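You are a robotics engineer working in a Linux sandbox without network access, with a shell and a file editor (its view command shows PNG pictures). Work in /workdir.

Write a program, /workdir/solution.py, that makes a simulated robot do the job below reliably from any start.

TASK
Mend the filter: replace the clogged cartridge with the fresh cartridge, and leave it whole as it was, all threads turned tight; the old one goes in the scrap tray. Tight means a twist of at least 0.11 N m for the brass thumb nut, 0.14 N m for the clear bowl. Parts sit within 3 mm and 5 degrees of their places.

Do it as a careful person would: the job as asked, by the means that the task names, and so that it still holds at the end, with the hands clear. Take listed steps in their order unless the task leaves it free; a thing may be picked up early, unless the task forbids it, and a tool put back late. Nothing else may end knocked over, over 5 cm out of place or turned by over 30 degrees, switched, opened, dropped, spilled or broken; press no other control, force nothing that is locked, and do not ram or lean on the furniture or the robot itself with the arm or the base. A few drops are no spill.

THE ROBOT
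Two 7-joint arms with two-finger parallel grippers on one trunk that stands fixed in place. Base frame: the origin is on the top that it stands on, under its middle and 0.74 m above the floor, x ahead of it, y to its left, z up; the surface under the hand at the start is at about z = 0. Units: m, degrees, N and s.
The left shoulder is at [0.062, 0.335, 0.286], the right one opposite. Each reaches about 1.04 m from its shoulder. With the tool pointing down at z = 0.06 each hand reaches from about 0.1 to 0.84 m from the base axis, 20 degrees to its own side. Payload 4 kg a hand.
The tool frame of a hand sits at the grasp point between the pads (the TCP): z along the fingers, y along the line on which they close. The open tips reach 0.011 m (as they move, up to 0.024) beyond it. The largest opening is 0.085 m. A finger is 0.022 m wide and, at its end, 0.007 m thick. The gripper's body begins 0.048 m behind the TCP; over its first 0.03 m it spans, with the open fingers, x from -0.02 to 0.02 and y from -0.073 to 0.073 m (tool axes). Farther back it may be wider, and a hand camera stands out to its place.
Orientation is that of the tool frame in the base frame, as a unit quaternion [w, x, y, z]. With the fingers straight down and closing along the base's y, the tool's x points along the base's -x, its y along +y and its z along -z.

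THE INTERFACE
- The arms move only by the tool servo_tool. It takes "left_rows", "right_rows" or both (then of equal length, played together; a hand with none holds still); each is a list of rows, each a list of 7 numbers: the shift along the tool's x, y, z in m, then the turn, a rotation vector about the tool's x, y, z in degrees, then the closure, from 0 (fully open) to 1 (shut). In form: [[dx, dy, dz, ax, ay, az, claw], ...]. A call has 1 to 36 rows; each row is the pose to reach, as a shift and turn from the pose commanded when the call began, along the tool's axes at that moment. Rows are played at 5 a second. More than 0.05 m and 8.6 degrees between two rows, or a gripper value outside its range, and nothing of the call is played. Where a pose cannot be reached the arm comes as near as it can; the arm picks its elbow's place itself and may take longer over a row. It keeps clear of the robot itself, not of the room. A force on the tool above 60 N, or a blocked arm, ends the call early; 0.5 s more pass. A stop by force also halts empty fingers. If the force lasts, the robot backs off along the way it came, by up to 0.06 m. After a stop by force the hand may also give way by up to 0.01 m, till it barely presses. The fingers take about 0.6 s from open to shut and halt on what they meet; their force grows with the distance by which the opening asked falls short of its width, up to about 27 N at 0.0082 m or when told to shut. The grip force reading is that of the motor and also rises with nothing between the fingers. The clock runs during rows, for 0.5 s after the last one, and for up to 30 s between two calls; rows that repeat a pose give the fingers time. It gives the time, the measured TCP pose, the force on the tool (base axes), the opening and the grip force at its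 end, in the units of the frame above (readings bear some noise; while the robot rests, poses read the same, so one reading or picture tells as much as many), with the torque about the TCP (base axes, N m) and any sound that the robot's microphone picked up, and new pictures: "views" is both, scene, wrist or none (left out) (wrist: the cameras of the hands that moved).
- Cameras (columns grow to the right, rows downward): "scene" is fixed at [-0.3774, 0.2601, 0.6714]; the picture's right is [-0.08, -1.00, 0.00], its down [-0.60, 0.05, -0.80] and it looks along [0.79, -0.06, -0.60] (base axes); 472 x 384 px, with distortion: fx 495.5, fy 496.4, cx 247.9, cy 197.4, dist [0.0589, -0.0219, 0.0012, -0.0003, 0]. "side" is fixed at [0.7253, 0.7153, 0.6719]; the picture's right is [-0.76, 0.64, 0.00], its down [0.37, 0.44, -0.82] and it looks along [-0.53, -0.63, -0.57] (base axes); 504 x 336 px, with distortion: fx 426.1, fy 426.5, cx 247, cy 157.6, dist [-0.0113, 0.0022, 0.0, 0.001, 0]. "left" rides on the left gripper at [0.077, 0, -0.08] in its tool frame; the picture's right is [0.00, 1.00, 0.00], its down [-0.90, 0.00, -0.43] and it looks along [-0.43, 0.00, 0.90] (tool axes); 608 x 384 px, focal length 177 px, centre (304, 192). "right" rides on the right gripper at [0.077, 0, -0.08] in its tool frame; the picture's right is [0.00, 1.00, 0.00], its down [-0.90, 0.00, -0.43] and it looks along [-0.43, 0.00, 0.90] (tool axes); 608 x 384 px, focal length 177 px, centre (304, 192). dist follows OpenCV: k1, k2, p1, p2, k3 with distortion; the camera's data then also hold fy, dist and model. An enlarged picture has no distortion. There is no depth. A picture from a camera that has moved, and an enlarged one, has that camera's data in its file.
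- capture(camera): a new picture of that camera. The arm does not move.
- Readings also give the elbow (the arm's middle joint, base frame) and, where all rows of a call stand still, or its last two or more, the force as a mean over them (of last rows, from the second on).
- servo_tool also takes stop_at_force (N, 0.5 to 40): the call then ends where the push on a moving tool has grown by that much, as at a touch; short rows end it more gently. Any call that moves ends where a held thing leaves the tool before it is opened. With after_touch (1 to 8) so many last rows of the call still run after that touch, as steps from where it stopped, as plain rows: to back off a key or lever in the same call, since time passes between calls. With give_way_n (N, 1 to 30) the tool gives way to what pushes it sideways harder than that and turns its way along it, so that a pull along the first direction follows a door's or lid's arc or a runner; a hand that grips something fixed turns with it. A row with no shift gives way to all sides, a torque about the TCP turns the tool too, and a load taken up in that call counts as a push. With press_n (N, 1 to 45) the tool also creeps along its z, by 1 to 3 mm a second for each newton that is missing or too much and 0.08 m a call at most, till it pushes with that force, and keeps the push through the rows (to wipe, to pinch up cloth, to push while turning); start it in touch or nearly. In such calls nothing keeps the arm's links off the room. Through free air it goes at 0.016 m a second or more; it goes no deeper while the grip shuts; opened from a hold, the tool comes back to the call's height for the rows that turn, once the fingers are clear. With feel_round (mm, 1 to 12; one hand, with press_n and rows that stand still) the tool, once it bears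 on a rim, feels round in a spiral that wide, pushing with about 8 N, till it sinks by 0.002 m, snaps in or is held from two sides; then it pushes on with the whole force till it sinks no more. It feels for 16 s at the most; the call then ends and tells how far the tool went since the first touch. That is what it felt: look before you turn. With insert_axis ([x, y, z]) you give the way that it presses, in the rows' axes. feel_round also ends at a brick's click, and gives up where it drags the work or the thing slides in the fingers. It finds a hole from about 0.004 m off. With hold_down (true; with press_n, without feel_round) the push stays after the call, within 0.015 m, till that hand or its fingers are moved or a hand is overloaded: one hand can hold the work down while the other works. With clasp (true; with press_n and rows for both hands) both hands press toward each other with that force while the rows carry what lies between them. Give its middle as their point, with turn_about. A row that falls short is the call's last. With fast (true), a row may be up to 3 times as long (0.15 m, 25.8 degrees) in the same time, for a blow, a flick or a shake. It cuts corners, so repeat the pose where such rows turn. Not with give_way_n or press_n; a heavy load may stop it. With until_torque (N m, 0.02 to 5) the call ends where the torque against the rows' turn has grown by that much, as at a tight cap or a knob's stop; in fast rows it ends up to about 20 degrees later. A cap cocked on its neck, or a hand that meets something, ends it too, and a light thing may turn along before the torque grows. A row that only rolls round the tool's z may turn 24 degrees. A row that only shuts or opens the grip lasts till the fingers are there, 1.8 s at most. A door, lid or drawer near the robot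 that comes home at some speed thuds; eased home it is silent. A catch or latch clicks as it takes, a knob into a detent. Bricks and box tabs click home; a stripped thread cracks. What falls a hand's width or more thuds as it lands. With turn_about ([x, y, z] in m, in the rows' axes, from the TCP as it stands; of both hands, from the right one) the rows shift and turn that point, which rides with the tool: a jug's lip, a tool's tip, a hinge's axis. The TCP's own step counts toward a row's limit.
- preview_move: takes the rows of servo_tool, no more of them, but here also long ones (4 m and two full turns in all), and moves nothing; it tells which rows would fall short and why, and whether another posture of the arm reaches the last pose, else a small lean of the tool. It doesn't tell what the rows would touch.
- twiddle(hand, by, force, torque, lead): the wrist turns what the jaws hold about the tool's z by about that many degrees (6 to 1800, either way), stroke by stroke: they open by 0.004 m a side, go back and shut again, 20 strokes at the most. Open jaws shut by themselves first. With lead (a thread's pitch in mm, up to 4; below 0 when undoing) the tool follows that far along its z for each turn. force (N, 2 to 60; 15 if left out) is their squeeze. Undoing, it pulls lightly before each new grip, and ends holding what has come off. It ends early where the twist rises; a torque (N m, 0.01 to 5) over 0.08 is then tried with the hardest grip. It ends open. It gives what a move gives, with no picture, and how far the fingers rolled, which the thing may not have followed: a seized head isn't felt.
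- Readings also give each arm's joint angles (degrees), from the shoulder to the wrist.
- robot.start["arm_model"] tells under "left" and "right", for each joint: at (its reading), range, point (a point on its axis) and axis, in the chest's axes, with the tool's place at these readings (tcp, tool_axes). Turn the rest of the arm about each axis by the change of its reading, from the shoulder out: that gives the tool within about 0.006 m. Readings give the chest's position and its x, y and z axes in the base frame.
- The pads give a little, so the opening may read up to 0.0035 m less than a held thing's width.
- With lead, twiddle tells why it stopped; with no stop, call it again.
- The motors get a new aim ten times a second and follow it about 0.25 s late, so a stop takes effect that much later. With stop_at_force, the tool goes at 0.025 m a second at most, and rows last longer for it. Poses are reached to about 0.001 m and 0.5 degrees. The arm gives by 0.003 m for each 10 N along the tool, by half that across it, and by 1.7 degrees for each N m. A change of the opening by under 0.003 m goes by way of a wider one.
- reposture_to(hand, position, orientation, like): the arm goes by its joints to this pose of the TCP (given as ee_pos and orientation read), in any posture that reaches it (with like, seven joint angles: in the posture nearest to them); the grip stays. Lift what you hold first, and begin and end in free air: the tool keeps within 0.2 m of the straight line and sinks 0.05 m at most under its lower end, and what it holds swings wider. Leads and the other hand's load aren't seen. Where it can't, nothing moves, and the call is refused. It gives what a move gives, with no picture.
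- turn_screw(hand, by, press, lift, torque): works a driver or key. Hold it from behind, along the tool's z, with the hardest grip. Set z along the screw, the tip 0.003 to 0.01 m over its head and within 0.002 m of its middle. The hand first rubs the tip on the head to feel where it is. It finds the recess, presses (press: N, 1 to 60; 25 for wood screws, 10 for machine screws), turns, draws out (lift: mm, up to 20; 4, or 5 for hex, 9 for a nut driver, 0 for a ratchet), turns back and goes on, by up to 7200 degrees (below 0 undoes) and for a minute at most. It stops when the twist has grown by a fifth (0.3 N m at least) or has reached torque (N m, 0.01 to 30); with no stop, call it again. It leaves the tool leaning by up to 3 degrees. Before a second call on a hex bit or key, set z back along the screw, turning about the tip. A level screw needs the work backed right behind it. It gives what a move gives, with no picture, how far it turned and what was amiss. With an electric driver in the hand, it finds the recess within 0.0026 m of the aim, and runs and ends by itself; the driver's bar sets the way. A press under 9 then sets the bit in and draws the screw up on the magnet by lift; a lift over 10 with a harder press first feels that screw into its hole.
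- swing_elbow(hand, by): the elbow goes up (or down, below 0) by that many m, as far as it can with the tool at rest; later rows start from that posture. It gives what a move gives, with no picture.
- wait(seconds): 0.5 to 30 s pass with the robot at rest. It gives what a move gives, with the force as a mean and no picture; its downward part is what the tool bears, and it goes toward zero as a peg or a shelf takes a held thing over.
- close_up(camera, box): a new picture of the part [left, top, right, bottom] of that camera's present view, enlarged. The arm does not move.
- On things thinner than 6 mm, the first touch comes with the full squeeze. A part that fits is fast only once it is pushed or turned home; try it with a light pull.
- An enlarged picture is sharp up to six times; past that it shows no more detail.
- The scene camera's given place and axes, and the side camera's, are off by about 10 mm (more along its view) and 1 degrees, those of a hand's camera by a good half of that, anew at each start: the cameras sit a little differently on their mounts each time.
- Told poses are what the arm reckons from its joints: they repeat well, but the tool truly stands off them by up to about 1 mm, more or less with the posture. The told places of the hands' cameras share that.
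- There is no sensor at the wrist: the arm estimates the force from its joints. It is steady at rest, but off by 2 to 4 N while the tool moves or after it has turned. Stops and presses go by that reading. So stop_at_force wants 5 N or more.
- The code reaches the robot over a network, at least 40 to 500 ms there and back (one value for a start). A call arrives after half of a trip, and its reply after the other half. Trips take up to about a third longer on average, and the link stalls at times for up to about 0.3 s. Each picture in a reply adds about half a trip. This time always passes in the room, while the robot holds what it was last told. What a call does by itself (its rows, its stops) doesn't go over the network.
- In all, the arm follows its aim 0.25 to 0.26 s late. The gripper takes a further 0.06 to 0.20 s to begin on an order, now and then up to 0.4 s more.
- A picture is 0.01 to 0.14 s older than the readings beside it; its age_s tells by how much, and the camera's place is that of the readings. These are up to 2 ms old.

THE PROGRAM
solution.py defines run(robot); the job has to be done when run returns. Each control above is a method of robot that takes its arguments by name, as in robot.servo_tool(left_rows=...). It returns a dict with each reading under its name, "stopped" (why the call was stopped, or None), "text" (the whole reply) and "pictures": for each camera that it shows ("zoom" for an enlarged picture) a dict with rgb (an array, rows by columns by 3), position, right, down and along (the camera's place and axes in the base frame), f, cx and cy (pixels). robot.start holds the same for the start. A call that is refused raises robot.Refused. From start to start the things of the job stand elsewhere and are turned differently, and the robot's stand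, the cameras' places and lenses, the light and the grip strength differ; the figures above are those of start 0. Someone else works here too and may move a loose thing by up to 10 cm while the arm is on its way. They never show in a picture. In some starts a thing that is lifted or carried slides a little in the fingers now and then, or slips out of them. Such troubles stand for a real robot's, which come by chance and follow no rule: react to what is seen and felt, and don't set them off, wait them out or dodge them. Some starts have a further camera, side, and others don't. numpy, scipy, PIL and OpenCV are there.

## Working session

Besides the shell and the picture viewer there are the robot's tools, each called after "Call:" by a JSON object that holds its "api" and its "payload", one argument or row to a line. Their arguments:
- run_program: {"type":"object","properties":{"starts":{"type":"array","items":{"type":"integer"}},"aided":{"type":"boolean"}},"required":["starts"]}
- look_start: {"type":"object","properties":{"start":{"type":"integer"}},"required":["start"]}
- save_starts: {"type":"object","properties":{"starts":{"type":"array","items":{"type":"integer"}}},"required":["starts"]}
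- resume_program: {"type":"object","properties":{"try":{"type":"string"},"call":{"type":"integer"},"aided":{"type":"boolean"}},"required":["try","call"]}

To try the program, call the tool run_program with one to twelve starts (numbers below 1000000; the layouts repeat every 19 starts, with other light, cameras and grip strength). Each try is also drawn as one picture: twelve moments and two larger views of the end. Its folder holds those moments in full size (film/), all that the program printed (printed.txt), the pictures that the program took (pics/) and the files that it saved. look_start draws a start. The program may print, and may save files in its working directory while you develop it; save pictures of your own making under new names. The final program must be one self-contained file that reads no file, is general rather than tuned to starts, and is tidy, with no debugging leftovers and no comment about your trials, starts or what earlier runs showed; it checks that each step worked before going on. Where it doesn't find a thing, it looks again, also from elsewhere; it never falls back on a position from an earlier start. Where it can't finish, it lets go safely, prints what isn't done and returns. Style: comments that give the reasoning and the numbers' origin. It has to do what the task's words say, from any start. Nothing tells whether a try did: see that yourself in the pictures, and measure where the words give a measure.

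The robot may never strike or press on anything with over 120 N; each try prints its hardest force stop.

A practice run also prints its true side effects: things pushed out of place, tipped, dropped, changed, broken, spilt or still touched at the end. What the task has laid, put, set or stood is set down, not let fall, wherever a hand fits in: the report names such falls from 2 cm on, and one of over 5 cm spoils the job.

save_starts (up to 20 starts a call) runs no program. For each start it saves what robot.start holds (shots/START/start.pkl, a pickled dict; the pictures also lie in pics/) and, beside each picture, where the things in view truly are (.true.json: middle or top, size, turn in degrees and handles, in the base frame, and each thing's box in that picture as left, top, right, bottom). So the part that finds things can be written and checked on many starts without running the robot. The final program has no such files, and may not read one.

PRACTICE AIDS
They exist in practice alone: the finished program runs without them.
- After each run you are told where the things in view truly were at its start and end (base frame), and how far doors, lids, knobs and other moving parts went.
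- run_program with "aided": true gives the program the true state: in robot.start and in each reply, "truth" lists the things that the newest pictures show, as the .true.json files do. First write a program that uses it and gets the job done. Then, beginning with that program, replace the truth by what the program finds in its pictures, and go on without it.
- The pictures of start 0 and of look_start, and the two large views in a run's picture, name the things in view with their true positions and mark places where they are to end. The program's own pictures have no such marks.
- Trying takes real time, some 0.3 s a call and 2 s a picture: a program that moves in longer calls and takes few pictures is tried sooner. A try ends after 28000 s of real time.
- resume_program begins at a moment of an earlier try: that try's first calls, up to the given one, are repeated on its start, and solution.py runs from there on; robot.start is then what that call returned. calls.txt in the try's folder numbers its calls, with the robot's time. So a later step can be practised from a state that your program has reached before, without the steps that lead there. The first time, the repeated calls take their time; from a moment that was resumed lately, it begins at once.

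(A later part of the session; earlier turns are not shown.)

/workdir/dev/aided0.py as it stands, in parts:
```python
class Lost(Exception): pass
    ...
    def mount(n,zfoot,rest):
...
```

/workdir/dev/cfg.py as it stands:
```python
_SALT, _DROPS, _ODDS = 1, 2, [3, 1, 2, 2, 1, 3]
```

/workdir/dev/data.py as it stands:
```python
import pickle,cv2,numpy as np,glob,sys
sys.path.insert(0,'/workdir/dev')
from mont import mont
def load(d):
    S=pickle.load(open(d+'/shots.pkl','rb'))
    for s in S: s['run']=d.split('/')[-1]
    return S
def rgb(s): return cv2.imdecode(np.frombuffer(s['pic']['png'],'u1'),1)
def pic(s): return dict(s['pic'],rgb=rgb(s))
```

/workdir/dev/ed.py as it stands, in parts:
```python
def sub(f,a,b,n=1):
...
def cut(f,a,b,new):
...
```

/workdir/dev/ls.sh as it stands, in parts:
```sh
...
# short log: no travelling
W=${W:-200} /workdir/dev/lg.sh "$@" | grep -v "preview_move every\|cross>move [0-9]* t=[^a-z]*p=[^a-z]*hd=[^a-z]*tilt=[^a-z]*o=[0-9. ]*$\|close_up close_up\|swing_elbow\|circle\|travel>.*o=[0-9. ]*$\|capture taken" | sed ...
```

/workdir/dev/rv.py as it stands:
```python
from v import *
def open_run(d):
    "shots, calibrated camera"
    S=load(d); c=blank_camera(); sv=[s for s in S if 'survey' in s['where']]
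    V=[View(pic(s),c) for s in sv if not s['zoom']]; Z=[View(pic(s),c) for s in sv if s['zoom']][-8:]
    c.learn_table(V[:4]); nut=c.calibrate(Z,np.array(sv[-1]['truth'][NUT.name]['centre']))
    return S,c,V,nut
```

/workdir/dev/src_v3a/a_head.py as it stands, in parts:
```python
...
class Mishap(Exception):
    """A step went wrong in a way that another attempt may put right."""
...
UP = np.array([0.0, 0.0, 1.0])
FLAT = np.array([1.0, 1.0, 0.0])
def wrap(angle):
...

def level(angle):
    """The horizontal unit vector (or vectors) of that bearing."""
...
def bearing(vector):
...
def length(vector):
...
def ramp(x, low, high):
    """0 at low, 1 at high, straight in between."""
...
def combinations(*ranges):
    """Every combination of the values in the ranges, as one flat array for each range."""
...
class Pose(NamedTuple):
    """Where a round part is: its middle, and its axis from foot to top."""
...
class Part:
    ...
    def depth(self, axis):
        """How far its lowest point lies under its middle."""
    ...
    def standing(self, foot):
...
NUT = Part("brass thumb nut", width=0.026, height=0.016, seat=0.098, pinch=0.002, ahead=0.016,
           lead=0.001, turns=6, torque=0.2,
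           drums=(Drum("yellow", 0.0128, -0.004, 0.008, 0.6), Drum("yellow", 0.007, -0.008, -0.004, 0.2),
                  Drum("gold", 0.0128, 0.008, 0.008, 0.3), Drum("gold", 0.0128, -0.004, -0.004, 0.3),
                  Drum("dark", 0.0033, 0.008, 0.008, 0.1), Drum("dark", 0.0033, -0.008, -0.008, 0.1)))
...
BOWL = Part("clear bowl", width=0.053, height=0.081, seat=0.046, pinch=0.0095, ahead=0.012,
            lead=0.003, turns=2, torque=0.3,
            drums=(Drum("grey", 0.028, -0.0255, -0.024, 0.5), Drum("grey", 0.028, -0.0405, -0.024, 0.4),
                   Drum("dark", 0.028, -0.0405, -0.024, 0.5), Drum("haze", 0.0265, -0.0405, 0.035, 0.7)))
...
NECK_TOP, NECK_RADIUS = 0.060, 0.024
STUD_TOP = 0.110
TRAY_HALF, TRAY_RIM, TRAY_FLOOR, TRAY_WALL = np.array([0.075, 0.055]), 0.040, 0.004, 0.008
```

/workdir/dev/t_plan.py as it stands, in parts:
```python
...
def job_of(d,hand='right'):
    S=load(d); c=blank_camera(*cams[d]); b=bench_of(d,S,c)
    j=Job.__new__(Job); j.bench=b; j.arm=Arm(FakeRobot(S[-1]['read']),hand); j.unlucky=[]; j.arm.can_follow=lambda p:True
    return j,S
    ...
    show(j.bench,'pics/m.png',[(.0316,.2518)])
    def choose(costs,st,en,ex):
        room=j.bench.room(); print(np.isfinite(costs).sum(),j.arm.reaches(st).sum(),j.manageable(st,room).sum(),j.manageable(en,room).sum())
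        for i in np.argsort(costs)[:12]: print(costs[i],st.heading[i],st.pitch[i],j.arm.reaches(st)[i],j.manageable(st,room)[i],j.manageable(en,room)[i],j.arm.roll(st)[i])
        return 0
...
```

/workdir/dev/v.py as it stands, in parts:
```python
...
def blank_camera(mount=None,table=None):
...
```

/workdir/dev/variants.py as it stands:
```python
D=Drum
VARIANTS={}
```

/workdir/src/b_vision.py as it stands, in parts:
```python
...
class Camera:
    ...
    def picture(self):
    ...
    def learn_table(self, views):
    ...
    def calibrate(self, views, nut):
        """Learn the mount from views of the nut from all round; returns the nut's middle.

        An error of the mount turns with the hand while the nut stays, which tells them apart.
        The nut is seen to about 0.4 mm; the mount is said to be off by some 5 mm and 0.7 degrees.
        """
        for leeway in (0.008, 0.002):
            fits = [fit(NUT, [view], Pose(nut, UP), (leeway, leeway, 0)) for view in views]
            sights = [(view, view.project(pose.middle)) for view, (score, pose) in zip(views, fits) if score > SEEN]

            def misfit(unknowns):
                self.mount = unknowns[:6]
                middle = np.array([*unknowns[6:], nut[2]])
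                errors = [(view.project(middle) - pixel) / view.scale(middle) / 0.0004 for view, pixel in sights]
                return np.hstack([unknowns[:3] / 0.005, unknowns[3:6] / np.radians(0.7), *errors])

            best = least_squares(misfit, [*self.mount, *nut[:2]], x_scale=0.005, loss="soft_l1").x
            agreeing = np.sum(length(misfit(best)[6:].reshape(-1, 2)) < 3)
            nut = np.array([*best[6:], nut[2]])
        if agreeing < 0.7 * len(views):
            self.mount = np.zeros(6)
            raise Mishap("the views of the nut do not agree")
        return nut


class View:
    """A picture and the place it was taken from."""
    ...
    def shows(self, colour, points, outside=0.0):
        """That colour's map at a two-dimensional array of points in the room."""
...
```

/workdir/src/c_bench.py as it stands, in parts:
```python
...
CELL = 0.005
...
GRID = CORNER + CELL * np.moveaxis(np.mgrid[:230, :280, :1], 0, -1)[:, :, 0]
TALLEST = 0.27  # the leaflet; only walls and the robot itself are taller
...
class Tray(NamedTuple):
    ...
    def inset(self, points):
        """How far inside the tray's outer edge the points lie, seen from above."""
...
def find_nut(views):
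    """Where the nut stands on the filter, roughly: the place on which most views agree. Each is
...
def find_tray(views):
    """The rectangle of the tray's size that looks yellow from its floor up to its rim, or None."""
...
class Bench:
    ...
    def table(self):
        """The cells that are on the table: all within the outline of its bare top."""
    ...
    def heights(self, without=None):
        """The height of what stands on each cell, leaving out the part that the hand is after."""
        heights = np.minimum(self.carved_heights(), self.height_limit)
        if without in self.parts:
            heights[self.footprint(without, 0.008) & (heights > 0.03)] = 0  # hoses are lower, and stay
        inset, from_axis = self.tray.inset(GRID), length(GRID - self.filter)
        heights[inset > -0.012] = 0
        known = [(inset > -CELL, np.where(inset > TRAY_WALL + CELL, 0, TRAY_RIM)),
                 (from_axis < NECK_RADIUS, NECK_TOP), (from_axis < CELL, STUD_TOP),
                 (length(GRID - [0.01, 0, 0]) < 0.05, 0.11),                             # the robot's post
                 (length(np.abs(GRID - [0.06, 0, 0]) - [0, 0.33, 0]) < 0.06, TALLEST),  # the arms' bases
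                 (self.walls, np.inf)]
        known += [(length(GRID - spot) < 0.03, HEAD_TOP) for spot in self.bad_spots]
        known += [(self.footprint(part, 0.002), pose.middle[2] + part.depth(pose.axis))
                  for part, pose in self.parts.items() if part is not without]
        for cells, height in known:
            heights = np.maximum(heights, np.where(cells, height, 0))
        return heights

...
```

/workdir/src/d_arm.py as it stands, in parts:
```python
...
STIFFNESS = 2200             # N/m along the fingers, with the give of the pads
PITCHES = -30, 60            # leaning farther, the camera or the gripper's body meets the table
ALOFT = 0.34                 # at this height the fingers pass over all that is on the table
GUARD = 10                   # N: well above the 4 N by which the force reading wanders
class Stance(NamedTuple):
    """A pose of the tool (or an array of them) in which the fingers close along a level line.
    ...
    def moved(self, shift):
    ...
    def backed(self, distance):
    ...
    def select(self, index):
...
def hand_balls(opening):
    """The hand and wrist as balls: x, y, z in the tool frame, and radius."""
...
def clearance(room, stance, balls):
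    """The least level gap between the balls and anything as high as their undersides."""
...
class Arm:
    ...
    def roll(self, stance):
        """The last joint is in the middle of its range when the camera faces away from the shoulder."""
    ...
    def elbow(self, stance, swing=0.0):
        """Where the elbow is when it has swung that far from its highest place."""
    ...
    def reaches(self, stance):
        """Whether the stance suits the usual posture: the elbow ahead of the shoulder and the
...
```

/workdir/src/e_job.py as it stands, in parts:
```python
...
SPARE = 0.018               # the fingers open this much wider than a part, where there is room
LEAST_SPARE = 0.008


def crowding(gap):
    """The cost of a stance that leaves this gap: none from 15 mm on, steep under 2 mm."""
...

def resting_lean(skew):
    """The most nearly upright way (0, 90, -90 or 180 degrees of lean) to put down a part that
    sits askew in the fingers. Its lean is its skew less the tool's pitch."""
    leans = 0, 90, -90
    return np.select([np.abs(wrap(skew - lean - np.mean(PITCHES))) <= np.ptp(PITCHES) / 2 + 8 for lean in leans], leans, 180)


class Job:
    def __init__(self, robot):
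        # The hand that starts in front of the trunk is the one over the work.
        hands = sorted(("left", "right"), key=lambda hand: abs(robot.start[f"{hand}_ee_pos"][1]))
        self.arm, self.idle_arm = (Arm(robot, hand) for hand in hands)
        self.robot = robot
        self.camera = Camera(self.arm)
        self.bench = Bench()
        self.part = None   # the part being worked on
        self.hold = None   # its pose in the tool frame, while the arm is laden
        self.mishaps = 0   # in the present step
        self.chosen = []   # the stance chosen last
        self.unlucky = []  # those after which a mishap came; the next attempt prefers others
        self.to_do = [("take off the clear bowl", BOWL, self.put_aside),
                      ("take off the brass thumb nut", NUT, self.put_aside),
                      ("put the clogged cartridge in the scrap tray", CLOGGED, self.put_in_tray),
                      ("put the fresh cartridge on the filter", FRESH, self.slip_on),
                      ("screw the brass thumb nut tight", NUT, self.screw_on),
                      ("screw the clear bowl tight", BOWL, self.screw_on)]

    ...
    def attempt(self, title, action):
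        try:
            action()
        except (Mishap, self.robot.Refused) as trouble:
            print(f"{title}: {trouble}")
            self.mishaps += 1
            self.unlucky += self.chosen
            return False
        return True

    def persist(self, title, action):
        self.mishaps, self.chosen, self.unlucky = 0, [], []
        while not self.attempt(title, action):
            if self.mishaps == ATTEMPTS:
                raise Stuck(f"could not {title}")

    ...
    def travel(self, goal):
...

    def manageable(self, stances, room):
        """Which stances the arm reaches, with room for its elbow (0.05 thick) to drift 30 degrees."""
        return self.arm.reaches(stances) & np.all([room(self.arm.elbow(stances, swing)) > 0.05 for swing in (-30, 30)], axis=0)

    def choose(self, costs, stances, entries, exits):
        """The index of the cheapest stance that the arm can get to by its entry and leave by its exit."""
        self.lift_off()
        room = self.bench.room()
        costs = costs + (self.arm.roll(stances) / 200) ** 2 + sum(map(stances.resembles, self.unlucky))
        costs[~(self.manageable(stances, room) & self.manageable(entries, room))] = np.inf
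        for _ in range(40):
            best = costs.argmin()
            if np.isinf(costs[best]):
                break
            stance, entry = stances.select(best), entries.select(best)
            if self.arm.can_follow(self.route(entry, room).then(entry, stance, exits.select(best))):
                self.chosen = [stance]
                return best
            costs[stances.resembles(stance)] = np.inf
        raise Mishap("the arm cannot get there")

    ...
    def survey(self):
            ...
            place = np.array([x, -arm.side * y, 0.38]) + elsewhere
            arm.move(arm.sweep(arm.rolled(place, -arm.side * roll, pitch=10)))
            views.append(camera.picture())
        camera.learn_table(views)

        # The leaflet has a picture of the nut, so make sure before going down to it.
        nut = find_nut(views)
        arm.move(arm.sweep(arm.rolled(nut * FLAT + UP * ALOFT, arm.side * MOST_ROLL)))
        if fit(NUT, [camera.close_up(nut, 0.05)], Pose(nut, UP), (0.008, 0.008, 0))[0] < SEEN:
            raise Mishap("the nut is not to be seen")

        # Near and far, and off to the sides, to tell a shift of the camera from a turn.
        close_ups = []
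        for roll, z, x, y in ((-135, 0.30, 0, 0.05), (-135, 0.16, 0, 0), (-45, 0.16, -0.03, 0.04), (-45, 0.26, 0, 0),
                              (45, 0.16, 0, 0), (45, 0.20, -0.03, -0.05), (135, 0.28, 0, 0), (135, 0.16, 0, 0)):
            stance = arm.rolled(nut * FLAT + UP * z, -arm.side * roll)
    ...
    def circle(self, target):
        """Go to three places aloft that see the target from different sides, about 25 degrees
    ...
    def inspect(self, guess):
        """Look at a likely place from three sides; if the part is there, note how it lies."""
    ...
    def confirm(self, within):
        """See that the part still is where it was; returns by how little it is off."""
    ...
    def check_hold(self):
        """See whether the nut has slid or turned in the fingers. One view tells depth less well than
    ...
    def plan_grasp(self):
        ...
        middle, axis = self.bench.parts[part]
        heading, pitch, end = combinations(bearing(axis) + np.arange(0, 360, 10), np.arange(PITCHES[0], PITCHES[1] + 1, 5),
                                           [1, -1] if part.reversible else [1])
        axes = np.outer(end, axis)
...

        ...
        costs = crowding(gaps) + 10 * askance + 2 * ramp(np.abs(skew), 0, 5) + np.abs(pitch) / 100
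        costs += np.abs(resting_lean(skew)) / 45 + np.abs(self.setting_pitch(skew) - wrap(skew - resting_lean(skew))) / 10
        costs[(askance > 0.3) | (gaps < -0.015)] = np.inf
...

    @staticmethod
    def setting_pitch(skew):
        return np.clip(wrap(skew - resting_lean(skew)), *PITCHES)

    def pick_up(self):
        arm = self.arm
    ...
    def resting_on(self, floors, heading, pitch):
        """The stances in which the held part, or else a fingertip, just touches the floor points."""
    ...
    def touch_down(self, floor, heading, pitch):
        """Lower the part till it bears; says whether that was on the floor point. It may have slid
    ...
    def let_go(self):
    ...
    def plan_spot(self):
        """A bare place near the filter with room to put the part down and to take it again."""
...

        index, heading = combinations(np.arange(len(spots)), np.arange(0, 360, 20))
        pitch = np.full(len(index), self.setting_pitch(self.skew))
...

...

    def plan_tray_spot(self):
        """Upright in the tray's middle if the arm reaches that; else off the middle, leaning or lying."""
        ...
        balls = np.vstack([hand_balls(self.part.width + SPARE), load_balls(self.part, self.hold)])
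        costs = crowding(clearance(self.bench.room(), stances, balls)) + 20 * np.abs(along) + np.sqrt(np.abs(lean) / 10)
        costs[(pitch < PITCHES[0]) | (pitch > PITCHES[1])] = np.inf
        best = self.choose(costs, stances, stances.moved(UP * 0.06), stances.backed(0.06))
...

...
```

View /workdir/pics/m.png

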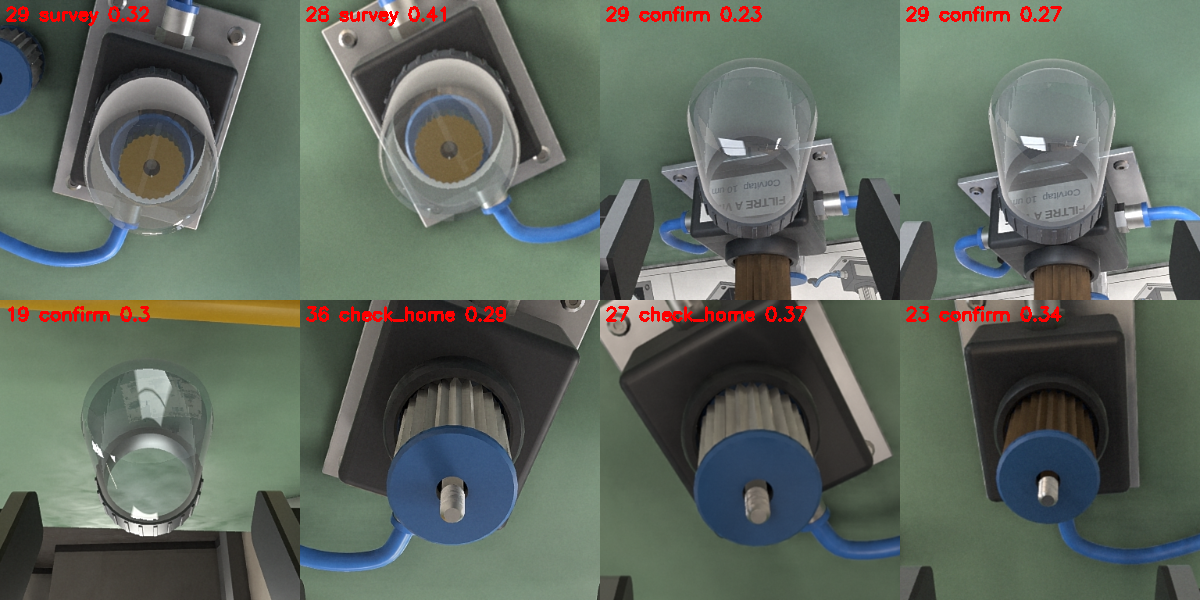

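```bash
cd /workdir; cat > dev/t_cal2.py <<'EOF'
from t_find import *
import v as VV
def one(d):
    S=load(d); sv=[s for s in S if 'survey' in s['where']]; T=np.array(sv[-1]['truth'][NUT.name]['centre']); out=f'{d[5:]:12s}'
    fit0=VV.fit
    for zl in (0,1):
        c=blank_camera(); V=[View(pic(s),c) for s in sv if not s['zoom']]; Z=[View(pic(s),c) for s in sv if s['zoom']][-9:]
        c.learn_table(V[:4]); sc=[]
        def f(p,vs,g,sh,*a,**k):
            r=fit0(p,vs,g,(sh[0],sh[1],zl*sh[0]),*a,**k); sc.append(r[0]); return r
        VV.fit=f; g=find_nut(V[:4]); f(NUT,Z[:1],Pose(g,UP),(.008,.008)); nut=c.calibrate(Z[1:],g); VV.fit=fit0
        out+=f' | {sc[0]:.2f} {min(sc[1:9]):.2f} {min(sc[9:]):.2f} err {np.round(1000*(nut-T)[:2],1)} mz {1000*c.mount[2]:.1f}'
    return out
if __name__=='__main__':
    with Pool(2) as p: print('\n'.join(p.map(one,[d for pat in sys.argv[1:] for d in sorted(glob.glob(f'runs/{pat}*'))],1)))
EOF
OMP_NUM_THREADS=1 python3 dev/t_cal2.py 015 016 017
```

```text
015_start1   | 0.55 0.52 0.50 err [-0.3 -0.3] mz 1.9 | 0.56 0.52 0.52 err [-0.3 -0.3] mz 1.9
015_start12  | 0.47 0.24 0.52 err [ 0.6 -0. ] mz -12.9 | 0.61 0.55 0.54 err [ 0.6 -0. ] mz -12.6
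015_start13  | 0.56 0.53 0.52 err [-0.  -0.6] mz 3.7 | 0.57 0.53 0.53 err [-0.  -0.6] mz 3.8
015_start14  | 0.68 0.41 0.47 err [-0.4 -0.5] mz 9.5 | 0.72 0.53 0.53 err [-0.4 -0.5] mz 10.0
015_start15  | 0.64 0.27 0.40 err [0. 1.] mz -6.6 | 0.66 0.43 0.42 err [0.  0.9] mz -6.5
015_start16  | 0.63 0.43 0.46 err [-0.1 -0.2] mz 5.4 | 0.64 0.47 0.49 err [-0.2 -0.3] mz 5.8
015_start18  | 0.64 0.46 0.48 err [ 0.1 -0.4] mz -3.7 | 0.64 0.49 0.49 err [ 0.1 -0.4] mz -3.5
015_start3   | 0.57 0.45 0.51 err [-0.7  0.8] mz -0.7 | 0.55 0.51 0.51 err [-0.7  0.8] mz -0.5
015_start4   | 0.54 0.31 0.47 err [0.3 1.1] mz -6.7 | 0.58 0.49 0.48 err [0.3 1.1] mz -6.5
015_start5   | 0.63 0.23 0.39 err [0.8 0.5] mz -7.8 | 0.67 0.39 0.39 err [0.8 0.5] mz -7.9
015_start6   | 0.70 0.46 0.46 err [-0.2  1. ] mz 0.3 | 0.70 0.49 0.49 err [-0.2  1. ] mz 0.6
015_start7   | 0.57 0.44 0.48 err [-0.7 -0.1] mz 5.8 | 0.57 0.56 0.57 err [-0.8 -0.2] mz 6.4
016_start0   | 0.49 0.28 0.54 err [-0.  -0.4] mz -7.2 | 0.61 0.54 0.54 err [-0.  -0.4] mz -7.4
016_start1   | 0.55 0.52 0.50 err [-0.3 -0.3] mz 2.4 | 0.55 0.52 0.53 err [-0.3 -0.2] mz 2.3
016_start10  | 0.62 0.44 0.42 err [0.6 0.6] mz 1.5 | 0.62 0.44 0.44 err [0.5 0.6] mz 1.7
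016_start11  | 0.57 0.52 0.47 err [0.3 0.6] mz 0.9 | 0.57 0.54 0.54 err [0.2 0.6] mz 1.3
016_start13  | 0.57 0.53 0.51 err [ 0.  -0.5] mz 3.7 | 0.57 0.53 0.53 err [ 0.  -0.5] mz 4.2
016_start17  | 0.60 0.51 0.52 err [ 0.  -0.2] mz 3.8 | 0.61 0.51 0.53 err [ 0.  -0.2] mz 4.2
016_start2   | 0.70 0.43 0.43 err [-1.2 -0.6] mz 0.2 | 0.71 0.45 0.45 err [-1.2 -0.6] mz 0.6
016_start3   | 0.57 0.43 0.51 err [-0.8  0.8] mz -0.5 | 0.57 0.52 0.52 err [-0.8  0.8] mz -0.3
016_start5   | 0.62 0.23 0.38 err [0.7 0.4] mz -7.5 | 0.67 0.39 0.38 err [0.8 0.4] mz -7.7
016_start6   | 0.70 0.46 0.47 err [-0.1  1. ] mz -0.3 | 0.70 0.49 0.49 err [-0.1  1. ] mz -0.0
016_start8   | 0.64 0.25 0.40 err [ 0.1 -1.1] mz -5.8 | 0.67 0.40 0.40 err [ 0.  -1.1] mz -5.8
016_start9   | 0.59 0.31 0.53 err [ 0.2 -0. ] mz -11.0 | 0.62 0.53 0.53 err [ 0.2 -0.1] mz -11.1
017_start19  | 0.57 0.55 0.51 err [-0.6 -0.2] mz 1.3 | 0.56 0.56 0.55 err [-0.7 -0.2] mz 1.6
017_start20  | 0.45 0.23 0.54 err [ 0.1 -1.3] mz -12.6 | 0.60 0.55 0.54 err [ 0.  -1.3] mz -12.6
017_start21  | 0.70 0.47 0.45 err [0.9 0.2] mz 3.8 | 0.70 0.48 0.48 err [0.9 0.2] mz 4.1
017_start22  | 0.55 0.43 0.52 err [ 0.8 -0.1] mz -3.3 | 0.57 0.50 0.53 err [ 0.8 -0.1] mz -3.2
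017_start23  | 0.53 0.39 0.50 err [-0.8  0.2] mz -6.3 | 0.56 0.54 0.53 err [-0.8  0.2] mz -6.2
017_start24  | 0.68 0.39 0.47 err [ 0.9 -0.1] mz -3.8 | 0.67 0.49 0.49 err [ 0.9 -0.2] mz -3.6
017_start25  | 0.64 0.49 0.45 err [1.2 0.7] mz 2.4 | 0.67 0.50 0.50 err [1.2 0.6] mz 2.8
017_start26  | 0.54 0.35 0.41 err [0.1 0.4] mz 7.7 | 0.56 0.53 0.54 err [0.  0.4] mz 8.4
017_start27  | 0.66 0.38 0.39 err [0.4 0.4] mz 0.7 | 0.66 0.42 0.42 err [0.4 0.3] mz 1.1
017_start28  | 0.41 0.42 0.45 err [0.1 0.2] mz -0.6 | 0.53 0.49 0.48 err [0.1 0.2] mz -0.4
017_start29  | 0.32 0.25 0.39 err [-0.   0.9] mz -15.5 | 0.53 0.48 0.47 err [-0.   0.9] mz -14.7
017_start36  | 0.54 0.33 0.47 err [-0.4  0. ] mz 10.2 | 0.55 0.49 0.52 err [-0.4  0. ] mz 10.6
```

```bash
cd /workdir; cat > /tmp/e4.py <<'EOF'
import sys; sys.path.insert(0,'/workdir/dev')
from ed import *
sub('b_vision.py','Pose(nut, UP), (leeway, leeway, 0))','Pose(nut, UP), (leeway,) * 3)')
sub('e_job.py','Pose(nut, UP), (0.008, 0.008, 0))','Pose(nut, UP), (0.008,) * 3)')
sub('d_arm.py','''PITCHES = -30, 60            # leaning farther, the camera or the gripper's body meets the table
''','''MOST_PITCH = 50              # at 55 to its side, the camera meets the table
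''')
# robot's own parts in the map
cut('c_bench.py','''        known = [(inset > -CELL''','''        known += [(length(GRID - spot)''','''        known = [(inset > -CELL, np.where(inset > TRAY_WALL + CELL, 0, TRAY_RIM)),
                 (from_axis < NECK_RADIUS, NECK_TOP), (from_axis < CELL, STUD_TOP), (self.walls, np.inf),
                 (length(GRID - [0.01, 0, 0]) < 0.05, 0.11),  # the robot's post, and the bases of its arms
                 ((length(np.abs(GRID - [0.06, 0, 0]) - [0, 0.33, 0]) < 0.065) & (heights > 0), TALLEST)]
''')
# tried
sub('e_job.py','''        self.part = None   # the part being worked on
        self.hold = None   # its pose in the tool frame, while the arm is laden
        self.mishaps = 0   # in the present step
        self.chosen = []   # the stance chosen last
        self.unlucky = []  # those after which a mishap came; the next attempt prefers others
''','''        self.part = None  # the part being worked on
        self.hold = None  # its pose in the tool frame, while the arm is laden
        self.mishaps = 0  # in the present step
        self.tried = []   # the stances chosen in it; where it has to go on trying, it prefers others
''')
sub('e_job.py','''            self.unlucky += self.chosen
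''','')
sub('e_job.py','self.mishaps, self.chosen, self.unlucky = 0, [], []','self.mishaps, self.tried = 0, []')
sub('e_job.py','sum(map(stances.resembles, self.unlucky))','0.5 * sum(map(stances.resembles, self.tried))')
sub('e_job.py','self.chosen = [stance]','self.tried.append(stance)')
# leans
cut('e_job.py','def resting_lean','class Job','''def resting_lean(skew):
    """The most nearly upright way (0, 90, -90 or 180 degrees of lean) to put down a part that
    sits askew in the fingers. Its lean is its skew less the tool's pitch. The bench has room for
    pitches from -45 to 40, and the part rocks the rest of the way by itself."""
    leans = 0, 90, -90
    return np.select([(wrap(skew - lean) >= -45 - ROCK) & (wrap(skew - lean) <= 40 + ROCK) for lean in leans], leans, 180)


def setting_pitch(skew):
    return wrap(skew - resting_lean(skew))


''')
sub('e_job.py','''LEAST_SPARE = 0.008
''','''LEAST_SPARE = 0.008
ROCK = 21                   # a part may be let go at this tilt: the tall ones topple at 33
''')
sub('e_job.py','''    @staticmethod
    def setting_pitch(skew):
        return np.clip(wrap(skew - resting_lean(skew)), *PITCHES)

''','')
sub('e_job.py','''        heading, pitch, end = combinations(bearing(axis) + np.arange(0, 360, 10), np.arange(PITCHES[0], PITCHES[1] + 1, 5),
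''','''        # Past -30 the camera is too near the table to make out the part.
        heading, pitch, end = combinations(bearing(axis) + np.arange(0, 360, 10), np.arange(-30, MOST_PITCH + 1, 5),
''')
sub('e_job.py','''np.abs(self.setting_pitch(skew) - wrap(skew - resting_lean(skew))) / 10''','''ramp(np.abs(setting_pitch(skew)), 30, 65)''')
cut('e_job.py','''        index, heading = combinations(np.arange(len(spots))''','''    def plan_tray_spot''','''        lean, exact = int(resting_lean(self.skew)), setting_pitch(self.skew)
        tilts = np.sign(exact) * np.linspace(0, ROCK, 4 if abs(exact) > 15 else 1)
        index, heading, tilt = combinations(np.arange(len(spots)), np.arange(0, 360, 20),
                                            tilts[np.abs(exact - tilts) <= MOST_PITCH])
        stances = self.resting_on(spots[index], heading, exact - tilt)

        def cost(turn, pitch):
            ways = [Stance(stances.place, heading + turn, pitch).backed(back) for back in (0, 0.07)]
            gaps = np.min([clearance(room, way, hand_balls(part.width + SPARE)) for way in ways], axis=0)
            return np.where(self.manageable(ways, room) & (gaps > 0), crowding(gaps - 0.008), np.inf)

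        # A part that is left lying needs a leaning grip next, from the one end or the other.
        turn = 180 * (lean == -90)
        again = np.minimum(cost(turn, -30), cost(turn + 180, 30)) if lean else cost(0, 0)
        costs = costs[index] + cost(0, stances.pitch) + np.minimum(again, 6) + (tilt / 15) ** 2
        best = self.choose(costs, stances, stances.moved(UP * 0.06), stances.backed(0.06))
        return spots[index[best]], stances.select(best)

    def put_aside(self):
        part = self.part
        spot, stance = self.plan_spot()
        self.travel(stance.moved(UP * 0.06))
        skew = self.skew
        self.check_hold()
        if abs(wrap(self.skew - skew)) > 15:
            raise Mishap("it has turned in the fingers")
        if not self.touch_down(spot, stance.heading, stance.pitch):
            self.bench.bad_spots.append(spot)
            raise Mishap("it did not come to rest on the table")
        lean = np.radians(resting_lean(skew))
        axis = np.cos(lean) * UP + np.sin(lean) * level(stance.heading)
        self.let_go()
        pose = Pose(self.bench.parts.pop(part).middle * FLAT + UP * part.depth(axis), axis)
        if abs(setting_pitch(skew)) <= 15:
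            self.bench.parts[part] = pose
            self.confirm(0.015)
        elif not self.inspect(pose):
            raise Mishap("it did not stay where it was put")

    def look_for_tray(self):
        """The tray is loose, so it is looked for anew whenever it matters. Where the fingers hide
        too much of it for that, it will do that none of its place shows as bare table."""
        view = self.camera.picture()
        tray = find_tray([view])
        if tray is None and view.shows("thing", GRID + UP * TRAY_RIM)[self.bench.tray.inset(GRID) > CELL].mean() > 0.97:
            return
        tray = tray or find_tray([self.camera.picture() for _ in self.circle(self.bench.tray.middle)])
        if tray is None:
            raise Mishap("the tray is not to be seen")
        self.bench.tray = tray

''')
sub('e_job.py','costs[(pitch < PITCHES[0]) | (pitch > PITCHES[1])] = np.inf','costs[(np.abs(pitch) > MOST_PITCH) | (gaps < -0.005)] = np.inf')
sub('e_job.py','''        costs = crowding(clearance(self.bench.room(), stances, balls)) + 20''','''        gaps = clearance(self.bench.room(), stances, balls)
        costs = crowding(gaps) + 20''')
cut('e_job.py','    def manageable','    def choose','''    def manageable(self, ways, room):
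        """Where the arm reaches the stances of all the ways, with room for its elbow (0.05 thick)
        to drift by 30 degrees."""
        return np.all([self.arm.reaches(way) & (room(self.arm.elbow(way, -30)) > 0.05) & (room(self.arm.elbow(way, 30)) > 0.05)
                       for way in ways], axis=0)

''')
sub('e_job.py','costs[~(self.manageable(stances, room) & self.manageable(entries, room))]','costs[~self.manageable([stances, entries], room)]')
EOF
python3 /tmp/e4.py; dev/build.sh; cat > dev/t_spot.py <<'EOF'
from t_plan import *
def go(d):
    n=int(d.split('start')[1])%19
    j,S=job_of(d,'left' if n in(9,17) else 'right'); j.arm.laden=True; out=f'{n:2d}'
    for P,sk in ((BOWL,0),(BOWL,60),(BOWL,-60),(BOWL,90),(NUT,150),(NUT,-150),(NUT,180)):
        j.part=P; ax=np.array([np.sin(np.radians(sk)),0,-np.cos(np.radians(sk))]); j.hold=Pose(np.array([0,0,P.ahead])-P.pinch*ax,ax)
        def choose(costs,st,en,ex):
            nonlocal out
            room=j.bench.room(); c=np.where(j.manageable([st,en],room),costs+(j.arm.roll(st)/200)**2,np.inf); i=c.argmin()
            out+=f' | {c[i]:.1f} p{st.pitch[i]:3.0f} n{np.isfinite(c).sum():<4d}'
            return i
        j.choose=choose; t=time.time(); spot,_=j.plan_spot()
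        if sk==90: j.bench.parts[BOWL]=BOWL.standing(first)
        if sk==0: first=spot
        if sk==150: T=time.time()-t
    return out+' %.1fs'%T
D={int(d.split('start')[1])%19:d for d in sorted(glob.glob('runs/01[567]_*'))}
with Pool(2) as p: print('\n'.join(p.map(go,[D[k] for k in sorted(D)])))
EOF
OMP_NUM_THREADS=1 python3 dev/t_spot.py
```

```text
1452 solution.py
 0 | 0.8 p  0 n1724 | 2.1 p 46 n1126 | 2.4 p-46 n1182 | 0.9 p  0 n1622 | 8.6 p 46 n482  | 8.6 p-46 n412  | 1.5 p  0 n1600 3.4s
 1 | 0.8 p  0 n2221 | 1.9 p 46 n1349 | 1.7 p-46 n1678 | 0.8 p  0 n2112 | 3.4 p 46 n924  | 8.6 p-46 n514  | 0.8 p  0 n2385 3.7s
 2 | 1.2 p  0 n2240 | 2.7 p 46 n206  | 2.1 p-46 n2605 | 1.2 p  0 n2113 | 3.6 p 39 n130  | 4.5 p-39 n905  | 0.8 p  0 n2099 3.4s
 3 | 0.8 p  0 n1910 | 1.9 p 46 n1156 | 1.8 p-46 n1939 | 0.8 p  0 n1828 | 4.2 p 46 n648  | 8.5 p-46 n752  | 1.3 p  0 n1983 3.2s
 4 | 0.8 p  0 n2453 | 1.9 p 46 n1195 | 1.7 p-46 n1970 | 0.8 p  0 n2322 | 8.6 p 46 n617  | 8.5 p-46 n751  | 1.3 p  0 n2544 4.1s
 5 | 0.8 p  0 n5945 | 2.1 p 46 n896  | 1.9 p-46 n5319 | 0.8 p  0 n5939 | 4.1 p 39 n485  | 2.0 p-46 n3334 | 0.9 p  0 n5718 5.4s
 6 | 1.0 p  0 n2140 | 2.7 p 46 n297  | 1.9 p-46 n1957 | 1.0 p  0 n2005 | 3.0 p 46 n184  | 4.7 p-39 n324  | 0.8 p  0 n1895 3.8s
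 7 | 0.8 p  0 n2176 | 1.9 p 46 n1186 | 1.7 p-46 n1528 | 0.8 p  0 n2059 | 8.5 p 46 n623  | 8.6 p-46 n517  | 1.3 p  0 n2229 3.8s
 8 | 0.8 p  0 n3799 | 2.1 p 46 n1015 | 2.0 p-46 n3554 | 0.8 p  0 n3697 | 4.4 p 39 n581  | 3.8 p-39 n1628 | 1.1 p  0 n3630 5.5s
 9 | 1.1 p  0 n1438 | 2.4 p 46 n1032 | 2.3 p-46 n1042 | 1.2 p  0 n1311 | 3.3 p 39 n348  | 6.3 p-39 n274  | 0.7 p  0 n1858 3.9s
10 | 0.8 p  0 n4997 | 2.1 p 46 n1045 | 1.7 p-46 n5135 | 0.8 p  0 n5021 | 4.1 p 39 n650  | 2.0 p-46 n2824 | 1.1 p  0 n4565 5.3s
11 | 0.8 p  0 n2215 | 1.9 p 46 n1283 | 1.7 p-46 n1835 | 0.8 p  0 n2152 | 2.9 p 46 n791  | 8.7 p-46 n545  | 0.8 p  0 n2219 3.7s
12 | 0.8 p  0 n1730 | 2.0 p 46 n945  | 2.0 p-46 n1819 | 0.9 p  0 n1620 | 8.5 p 46 n592  | 8.5 p-46 n793  | 1.4 p  0 n2005 4.3s
13 | 0.8 p  0 n1832 | 2.0 p 46 n1160 | 1.7 p-46 n1238 | 0.8 p  0 n1781 | 8.5 p 46 n557  | 8.7 p-46 n393  | 1.3 p  0 n1534 3.2s
14 | 1.1 p  0 n2124 | 2.4 p 46 n586  | 2.0 p-46 n2357 | 1.1 p  0 n2019 | 3.0 p 46 n450  | 4.3 p-39 n372  | 0.8 p  0 n2043 3.9s
15 | 0.8 p  0 n4427 | 2.1 p 46 n748  | 1.8 p-46 n3997 | 0.8 p  0 n4381 | 4.0 p 39 n458  | 3.6 p-46 n1692 | 1.1 p  0 n4201 5.0s
16 | 0.8 p  0 n4066 | 2.1 p 46 n1031 | 1.7 p-46 n4343 | 0.8 p  0 n4022 | 4.0 p 39 n653  | 3.1 p-39 n2050 | 1.0 p  0 n3623 4.7s
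17 | 1.1 p  0 n2059 | 3.7 p 39 n272  | 2.5 p-46 n955  | 1.5 p  0 n1821 | 10.6 p 39 n31   | 3.4 p-39 n367  | 1.5 p  0 n2305 3.2s
18 | 0.8 p  0 n3964 | 2.1 p 46 n1028 | 1.8 p-46 n3547 | 0.8 p  0 n3876 | 4.0 p 39 n685  | 4.1 p-39 n1453 | 1.1 p  0 n3629 4.8s
```

```bash
cd /workdir; cat > /tmp/e5.py <<'EOF'
import sys; sys.path.insert(0,'/workdir/dev')
from ed import *
cut('e_job.py','''        # A part that is left lying needs''','''        best = self.choose(costs, stances, stances.moved(UP * 0.06)''','''        again = cost(0, 0)
        if lean:  # it is best taken again with a leaning hand, from the one end or the other
            turn = 180 * (lean == -90)
            again = np.min([again + 4, cost(turn, -30), cost(turn + 180, 30)], axis=0)
        costs = costs[index] + cost(0, stances.pitch) + again + (tilt / 15) ** 2
''')
sub('/workdir/dev/t_plan.py','j.unlucky','j.tried')
EOF
python3 /tmp/e5.py; echo '_SALT, _DROPS, _ODDS = 2, 3, [2, 2, 2, 2, 2, 2]' > dev/cfg.py; dev/build.sh dev/spy.py dev/stress.py dev/cfg.py
```

```text
1533 solution.py
```

Call:
{"api": "run_program", "payload": {
  "starts": [38,40,44,47,49,50,51,52,53,54,55,56],
  "aided": true
}}

```text
start 38: the program ran to its end; ended at 1078 s after 667 calls; force stops 0; side effects: none; picture: runs/019_start38/film.png
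truly, at the start (base frame, m): fresh cartridge middle [0.086, 0.113, 0.026], turned -34.0 degrees; brass thumb nut middle [0.223, 0.074, 0.106], turned -135.0 degrees; clear bowl middle [0.223, 0.074, 0.087], turned -135.0 degrees; clogged cartridge middle [0.223, 0.074, 0.072], turned -135.0 degrees; scrap tray top [0.407, 0.244, 0.004], turned -135.0 degrees; leaflet middle [0.424, -0.057, 0.133], turned -148.0 degrees; scrap tray middle [0.407, 0.244, 0.02], turned -135.0 degrees
truly, at the end (base frame, m): fresh cartridge middle [0.223, 0.073, 0.072], turned -178.0 degrees; brass thumb nut middle [0.223, 0.074, 0.106], turned 59.0 degrees; clear bowl middle [0.223, 0.074, 0.087], turned -53.0 degrees; clogged cartridge middle [0.41, 0.241, 0.03], turned -90.0 degrees; scrap tray top [0.407, 0.244, 0.004], turned -135.0 degrees; leaflet middle [0.424, -0.057, 0.133], turned -148.0 degrees; scrap tray middle [0.407, 0.244, 0.02], turned -135.0 degrees

start 40: the program ran to its end; ended at 732 s after 408 calls; force stops 0; side effects: none; picture: runs/019_start40/film.png
truly, at the start (base frame, m): fresh cartridge middle [0.212, 0.01, 0.026], turned -160.0 degrees; brass thumb nut middle [0.205, 0.11, 0.106], turned -90.0 degrees; clear bowl middle [0.205, 0.11, 0.087], turned -90.0 degrees; clogged cartridge middle [0.205, 0.11, 0.072], turned -90.0 degrees; scrap tray top [0.215, 0.36, 0.004], turned -90.0 degrees; leaflet middle [0.471, 0.089, 0.133], turned -77.0 degrees; scrap tray middle [0.215, 0.36, 0.02], turned -90.0 degrees
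truly, at the end (base frame, m): fresh cartridge middle [0.206, 0.11, 0.072], turned -141.0 degrees; brass thumb nut middle [0.205, 0.11, 0.106], turned -158.0 degrees; clear bowl middle [0.394, -0.149, 0.027], turned -148.0 degrees; clogged cartridge middle [0.216, 0.341, 0.03], turned -125.0 degrees; scrap tray top [0.215, 0.36, 0.004], turned -90.0 degrees; leaflet middle [0.471, 0.089, 0.133], turned -77.0 degrees

start 44: the program ran to its end; ended at 931 s after 492 calls; force stops 0; side effects: none; picture: runs/019_start44/film.png
truly, at the start (base frame, m): fresh cartridge middle [0.203, -0.184, 0.026], turned -60.0 degrees; brass thumb nut middle [0.205, 0.11, 0.106], turned -90.0 degrees; clear bowl middle [0.205, 0.11, 0.087], turned -90.0 degrees; clogged cartridge middle [0.205, 0.11, 0.072], turned -90.0 degrees; scrap tray top [0.215, 0.36, 0.004], turned -90.0 degrees; leaflet middle [0.467, 0.041, 0.133], turned -75.0 degrees; scrap tray middle [0.215, 0.36, 0.02], turned -90.0 degrees
truly, at the end (base frame, m): fresh cartridge middle [0.204, 0.109, 0.072], turned -53.0 degrees; brass thumb nut middle [0.205, 0.11, 0.106], turned 179.0 degrees; clear bowl middle [0.205, 0.11, 0.087], turned -85.0 degrees; clogged cartridge middle [0.215, 0.344, 0.03], turned -94.0 degrees; scrap tray top [0.215, 0.36, 0.004], turned -90.0 degrees; leaflet middle [0.467, 0.041, 0.133], turned -75.0 degrees; scrap tray middle [0.215, 0.36, 0.02], turned -90.0 degrees

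start 47: the program ran to its end; ended at 1212 s after 570 calls; force stops 0; side effects: none; picture: runs/019_start47/film.png
truly, at the start (base frame, m): fresh cartridge middle [0.308, -0.252, 0.026], turned -67.0 degrees; brass thumb nut middle [0.205, -0.09, 0.106], turned -90.0 degrees; clear bowl middle [0.205, -0.09, 0.087], turned -90.0 degrees; clogged cartridge middle [0.205, -0.09, 0.072], turned -90.0 degrees; scrap tray top [0.215, 0.16, 0.004], turned -90.0 degrees; leaflet middle [0.495, -0.002, 0.133], turned -91.0 degrees; scrap tray middle [0.215, 0.16, 0.02], turned -90.0 degrees
truly, at the end (base frame, m): fresh cartridge middle [0.206, -0.09, 0.072], turned -110.0 degrees; brass thumb nut middle [0.205, -0.09, 0.106], turned -159.0 degrees; clear bowl middle [0.205, -0.09, 0.087], turned 139.0 degrees; clogged cartridge middle [0.208, 0.164, 0.03], turned -70.0 degrees; scrap tray top [0.215, 0.16, 0.004], turned -90.0 degrees; leaflet middle [0.495, -0.002, 0.133], turned -91.0 degrees; scrap tray middle [0.215, 0.16, 0.02], turned -90.0 degrees

start 49: the program ran to its end; ended at 1367 s after 873 calls; force stops 0; side effects: none; picture: runs/019_start49/film.png
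truly, at the start (base frame, m): fresh cartridge middle [0.042, -0.136, 0.026], turned -179.0 degrees; brass thumb nut middle [0.223, 0.074, 0.106], turned -135.0 degrees; clear bowl middle [0.223, 0.074, 0.087], turned -135.0 degrees; clogged cartridge middle [0.223, 0.074, 0.072], turned -135.0 degrees; scrap tray top [0.407, 0.244, 0.004], turned -135.0 degrees; leaflet middle [0.401, -0.093, 0.133], turned -126.0 degrees; scrap tray middle [0.407, 0.244, 0.02], turned -135.0 degrees
truly, at the end (base frame, m): fresh cartridge middle [0.223, 0.074, 0.072], turned 143.0 degrees; brass thumb nut middle [0.223, 0.074, 0.106], turned 90.0 degrees; clear bowl middle [0.143, 0.306, 0.027], turned 176.0 degrees; clogged cartridge middle [0.405, 0.241, 0.03], turned -90.0 degrees; scrap tray top [0.407, 0.244, 0.004], turned -135.0 degrees; scrap tray middle [0.407, 0.244, 0.02], turned -135.0 degrees

start 50: the program ran to its end; ended at 909 s after 555 calls; force stops 0; side effects: none; picture: runs/019_start50/film.png
truly, at the start (base frame, m): fresh cartridge middle [0.215, 0.195, 0.026], turned -156.0 degrees; brass thumb nut middle [0.223, 0.074, 0.106], turned -135.0 degrees; clear bowl middle [0.223, 0.074, 0.087], turned -135.0 degrees; clogged cartridge middle [0.223, 0.074, 0.072], turned -135.0 degrees; scrap tray top [0.407, 0.244, 0.004], turned -135.0 degrees; leaflet middle [0.426, -0.1, 0.133], turned -121.0 degrees; scrap tray middle [0.407, 0.244, 0.02], turned -135.0 degrees
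truly, at the end (base frame, m): fresh cartridge middle [0.215, 0.195, 0.026], turned -156.0 degrees; brass thumb nut middle [-0.057, -0.025, 0.013], turned 139.0 degrees; clear bowl middle [0.105, 0.14, 0.041], turned -168.0 degrees; clogged cartridge middle [0.223, 0.074, 0.072], turned -135.0 degrees; scrap tray top [0.407, 0.244, 0.004], turned -135.0 degrees; scrap tray middle [0.407, 0.244, 0.02], turned -135.0 degrees

start 51: the program ran to its end; ended at 1204 s after 626 calls; force stops 0; side effects: none; picture: runs/019_start51/film.png
truly, at the start (base frame, m): fresh cartridge middle [0.158, -0.007, 0.026], turned 30.0 degrees; brass thumb nut middle [0.223, 0.074, 0.106], turned -135.0 degrees; clear bowl middle [0.223, 0.074, 0.087], turned -135.0 degrees; clogged cartridge middle [0.223, 0.074, 0.072], turned -135.0 degrees; scrap tray top [0.407, 0.244, 0.004], turned -135.0 degrees; leaflet middle [0.415, -0.028, 0.133], turned -138.0 degrees; scrap tray middle [0.407, 0.244, 0.02], turned -135.0 degrees
truly, at the end (base frame, m): fresh cartridge middle [0.222, 0.075, 0.072], turned 32.0 degrees; brass thumb nut middle [0.223, 0.074, 0.106], turned -90.0 degrees; clear bowl middle [0.223, 0.074, 0.087], turned 18.0 degrees; clogged cartridge middle [0.411, 0.245, 0.03], turned -101.0 degrees; scrap tray top [0.407, 0.244, 0.004], turned -135.0 degrees; leaflet middle [0.415, -0.028, 0.133], turned -138.0 degrees; scrap tray middle [0.407, 0.244, 0.02], turned -135.0 degrees

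start 52: the program ran to its end; ended at 422 s after 276 calls; force stops 0; side effects: none; picture: runs/019_start52/film.png
truly, at the start (base frame, m): fresh cartridge middle [0.084, -0.089, 0.026], turned 3.0 degrees; brass thumb nut middle [0.205, 0.11, 0.106], turned -90.0 degrees; clear bowl middle [0.205, 0.11, 0.087], turned -90.0 degrees; clogged cartridge middle [0.205, 0.11, 0.072], turned -90.0 degrees; scrap tray top [0.215, 0.36, 0.004], turned -90.0 degrees; leaflet middle [0.486, -0.004, 0.133], turned -92.0 degrees; scrap tray middle [0.215, 0.36, 0.02], turned -90.0 degrees
truly, at the end (base frame, m): fresh cartridge middle [0.027, -0.094, 0.017], turned -108.0 degrees; brass thumb nut middle [0.09, 0.14, 0.008], turned 66.0 degrees; clear bowl middle [0.21, -0.071, 0.041], turned -146.0 degrees; clogged cartridge middle [0.226, 0.354, 0.03], turned 159.0 degrees; scrap tray top [0.215, 0.36, 0.004], turned -90.0 degrees

start 53: the program ran to its end; ended at 1488 s after 666 calls; force stops 0; side effects: none; picture: runs/019_start53/film.png
truly, at the start (base frame, m): fresh cartridge middle [0.226, -0.046, 0.026], turned -144.0 degrees; brass thumb nut middle [0.305, 0.11, 0.106], turned -90.0 degrees; clear bowl middle [0.305, 0.11, 0.087], turned -90.0 degrees; clogged cartridge middle [0.305, 0.11, 0.072], turned -90.0 degrees; scrap tray top [0.315, 0.36, 0.004], turned -90.0 degrees; leaflet middle [0.556, 0.12, 0.133], turned -84.0 degrees; scrap tray middle [0.315, 0.36, 0.02], turned -90.0 degrees
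truly, at the end (base frame, m): fresh cartridge middle [0.305, 0.11, 0.072], turned -3.0 degrees; brass thumb nut middle [0.305, 0.11, 0.106], turned 123.0 degrees; clear bowl middle [0.305, 0.11, 0.087], turned -121.0 degrees; clogged cartridge middle [0.312, 0.355, 0.021], turned -90.0 degrees; scrap tray top [0.316, 0.36, 0.004], turned -90.0 degrees; leaflet middle [0.556, 0.12, 0.133], turned -84.0 degrees; scrap tray middle [0.316, 0.36, 0.02], turned -90.0 degrees

start 54: the program ran to its end; ended at 1632 s after 1068 calls; force stops 0; side effects: none; picture: runs/019_start54/film.png
truly, at the start (base frame, m): fresh cartridge middle [0.366, -0.168, 0.026], turned 112.0 degrees; brass thumb nut middle [0.305, 0.11, 0.106], turned -90.0 degrees; clear bowl middle [0.305, 0.11, 0.087], turned -90.0 degrees; clogged cartridge middle [0.305, 0.11, 0.072], turned -90.0 degrees; scrap tray top [0.315, 0.36, 0.004], turned -90.0 degrees; leaflet middle [0.534, 0.012, 0.133], turned -87.0 degrees; scrap tray middle [0.315, 0.36, 0.02], turned -90.0 degrees
truly, at the end (base frame, m): fresh cartridge middle [0.306, 0.111, 0.072], turned 144.0 degrees; brass thumb nut middle [0.101, -0.512, 0.006], turned 38.0 degrees; clear bowl middle [0.164, 0.111, 0.041], turned -115.0 degrees; clogged cartridge middle [0.321, 0.364, 0.03], turned -109.0 degrees; scrap tray top [0.315, 0.36, 0.004], turned -90.0 degrees; leaflet middle [0.534, 0.012, 0.133], turned -87.0 degrees; scrap tray middle [0.315, 0.36, 0.02], turned -90.0 degrees

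start 55: the program ran to its end; ended at 1290 s after 832 calls; force stops 0; side effects: none; picture: runs/019_start55/film.png
truly, at the start (base frame, m): fresh cartridge middle [0.138, -0.126, 0.026], turned -72.0 degrees; brass thumb nut middle [0.205, -0.09, 0.106], turned -90.0 degrees; clear bowl middle [0.205, -0.09, 0.087], turned -90.0 degrees; clogged cartridge middle [0.205, -0.09, 0.072], turned -90.0 degrees; scrap tray top [0.215, 0.16, 0.004], turned -90.0 degrees; leaflet middle [0.454, -0.171, 0.133], turned -108.0 degrees
truly, at the end (base frame, m): fresh cartridge middle [0.204, -0.09, 0.072], turned -132.0 degrees; brass thumb nut middle [-0.145, 0.528, 0.007], turned 45.0 degrees; clear bowl middle [0.363, 0.129, 0.027], turned 130.0 degrees; clogged cartridge middle [0.234, 0.202, 0.021], turned 35.0 degrees; scrap tray top [0.213, 0.16, 0.004], turned -90.0 degrees

start 56: the program ran to its end; ended at 1286 s after 845 calls; force stops 0; side effects: none; picture: runs/019_start56/film.png
truly, at the start (base frame, m): fresh cartridge middle [0.257, -0.009, 0.026], turned 3.0 degrees; brass thumb nut middle [0.305, 0.11, 0.106], turned -90.0 degrees; clear bowl middle [0.305, 0.11, 0.087], turned -90.0 degrees; clogged cartridge middle [0.305, 0.11, 0.072], turned -90.0 degrees; scrap tray top [0.315, 0.36, 0.004], turned -90.0 degrees; leaflet middle [0.547, 0.063, 0.133], turned -104.0 degrees; scrap tray middle [0.315, 0.36, 0.02], turned -90.0 degrees
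truly, at the end (base frame, m): fresh cartridge middle [0.305, 0.11, 0.072], turned 148.0 degrees; brass thumb nut middle [0.014, -0.512, 0.004], turned 90.0 degrees; clear bowl middle [0.18, 0.186, 0.041], turned -112.0 degrees; clogged cartridge middle [0.33, 0.369, 0.03], turned -115.0 degrees; scrap tray top [0.315, 0.36, 0.004], turned -90.0 degrees; leaflet middle [0.547, 0.063, 0.133], turned -104.0 degrees; scrap tray middle [0.315, 0.36, 0.02], turned -90.0 degrees
```

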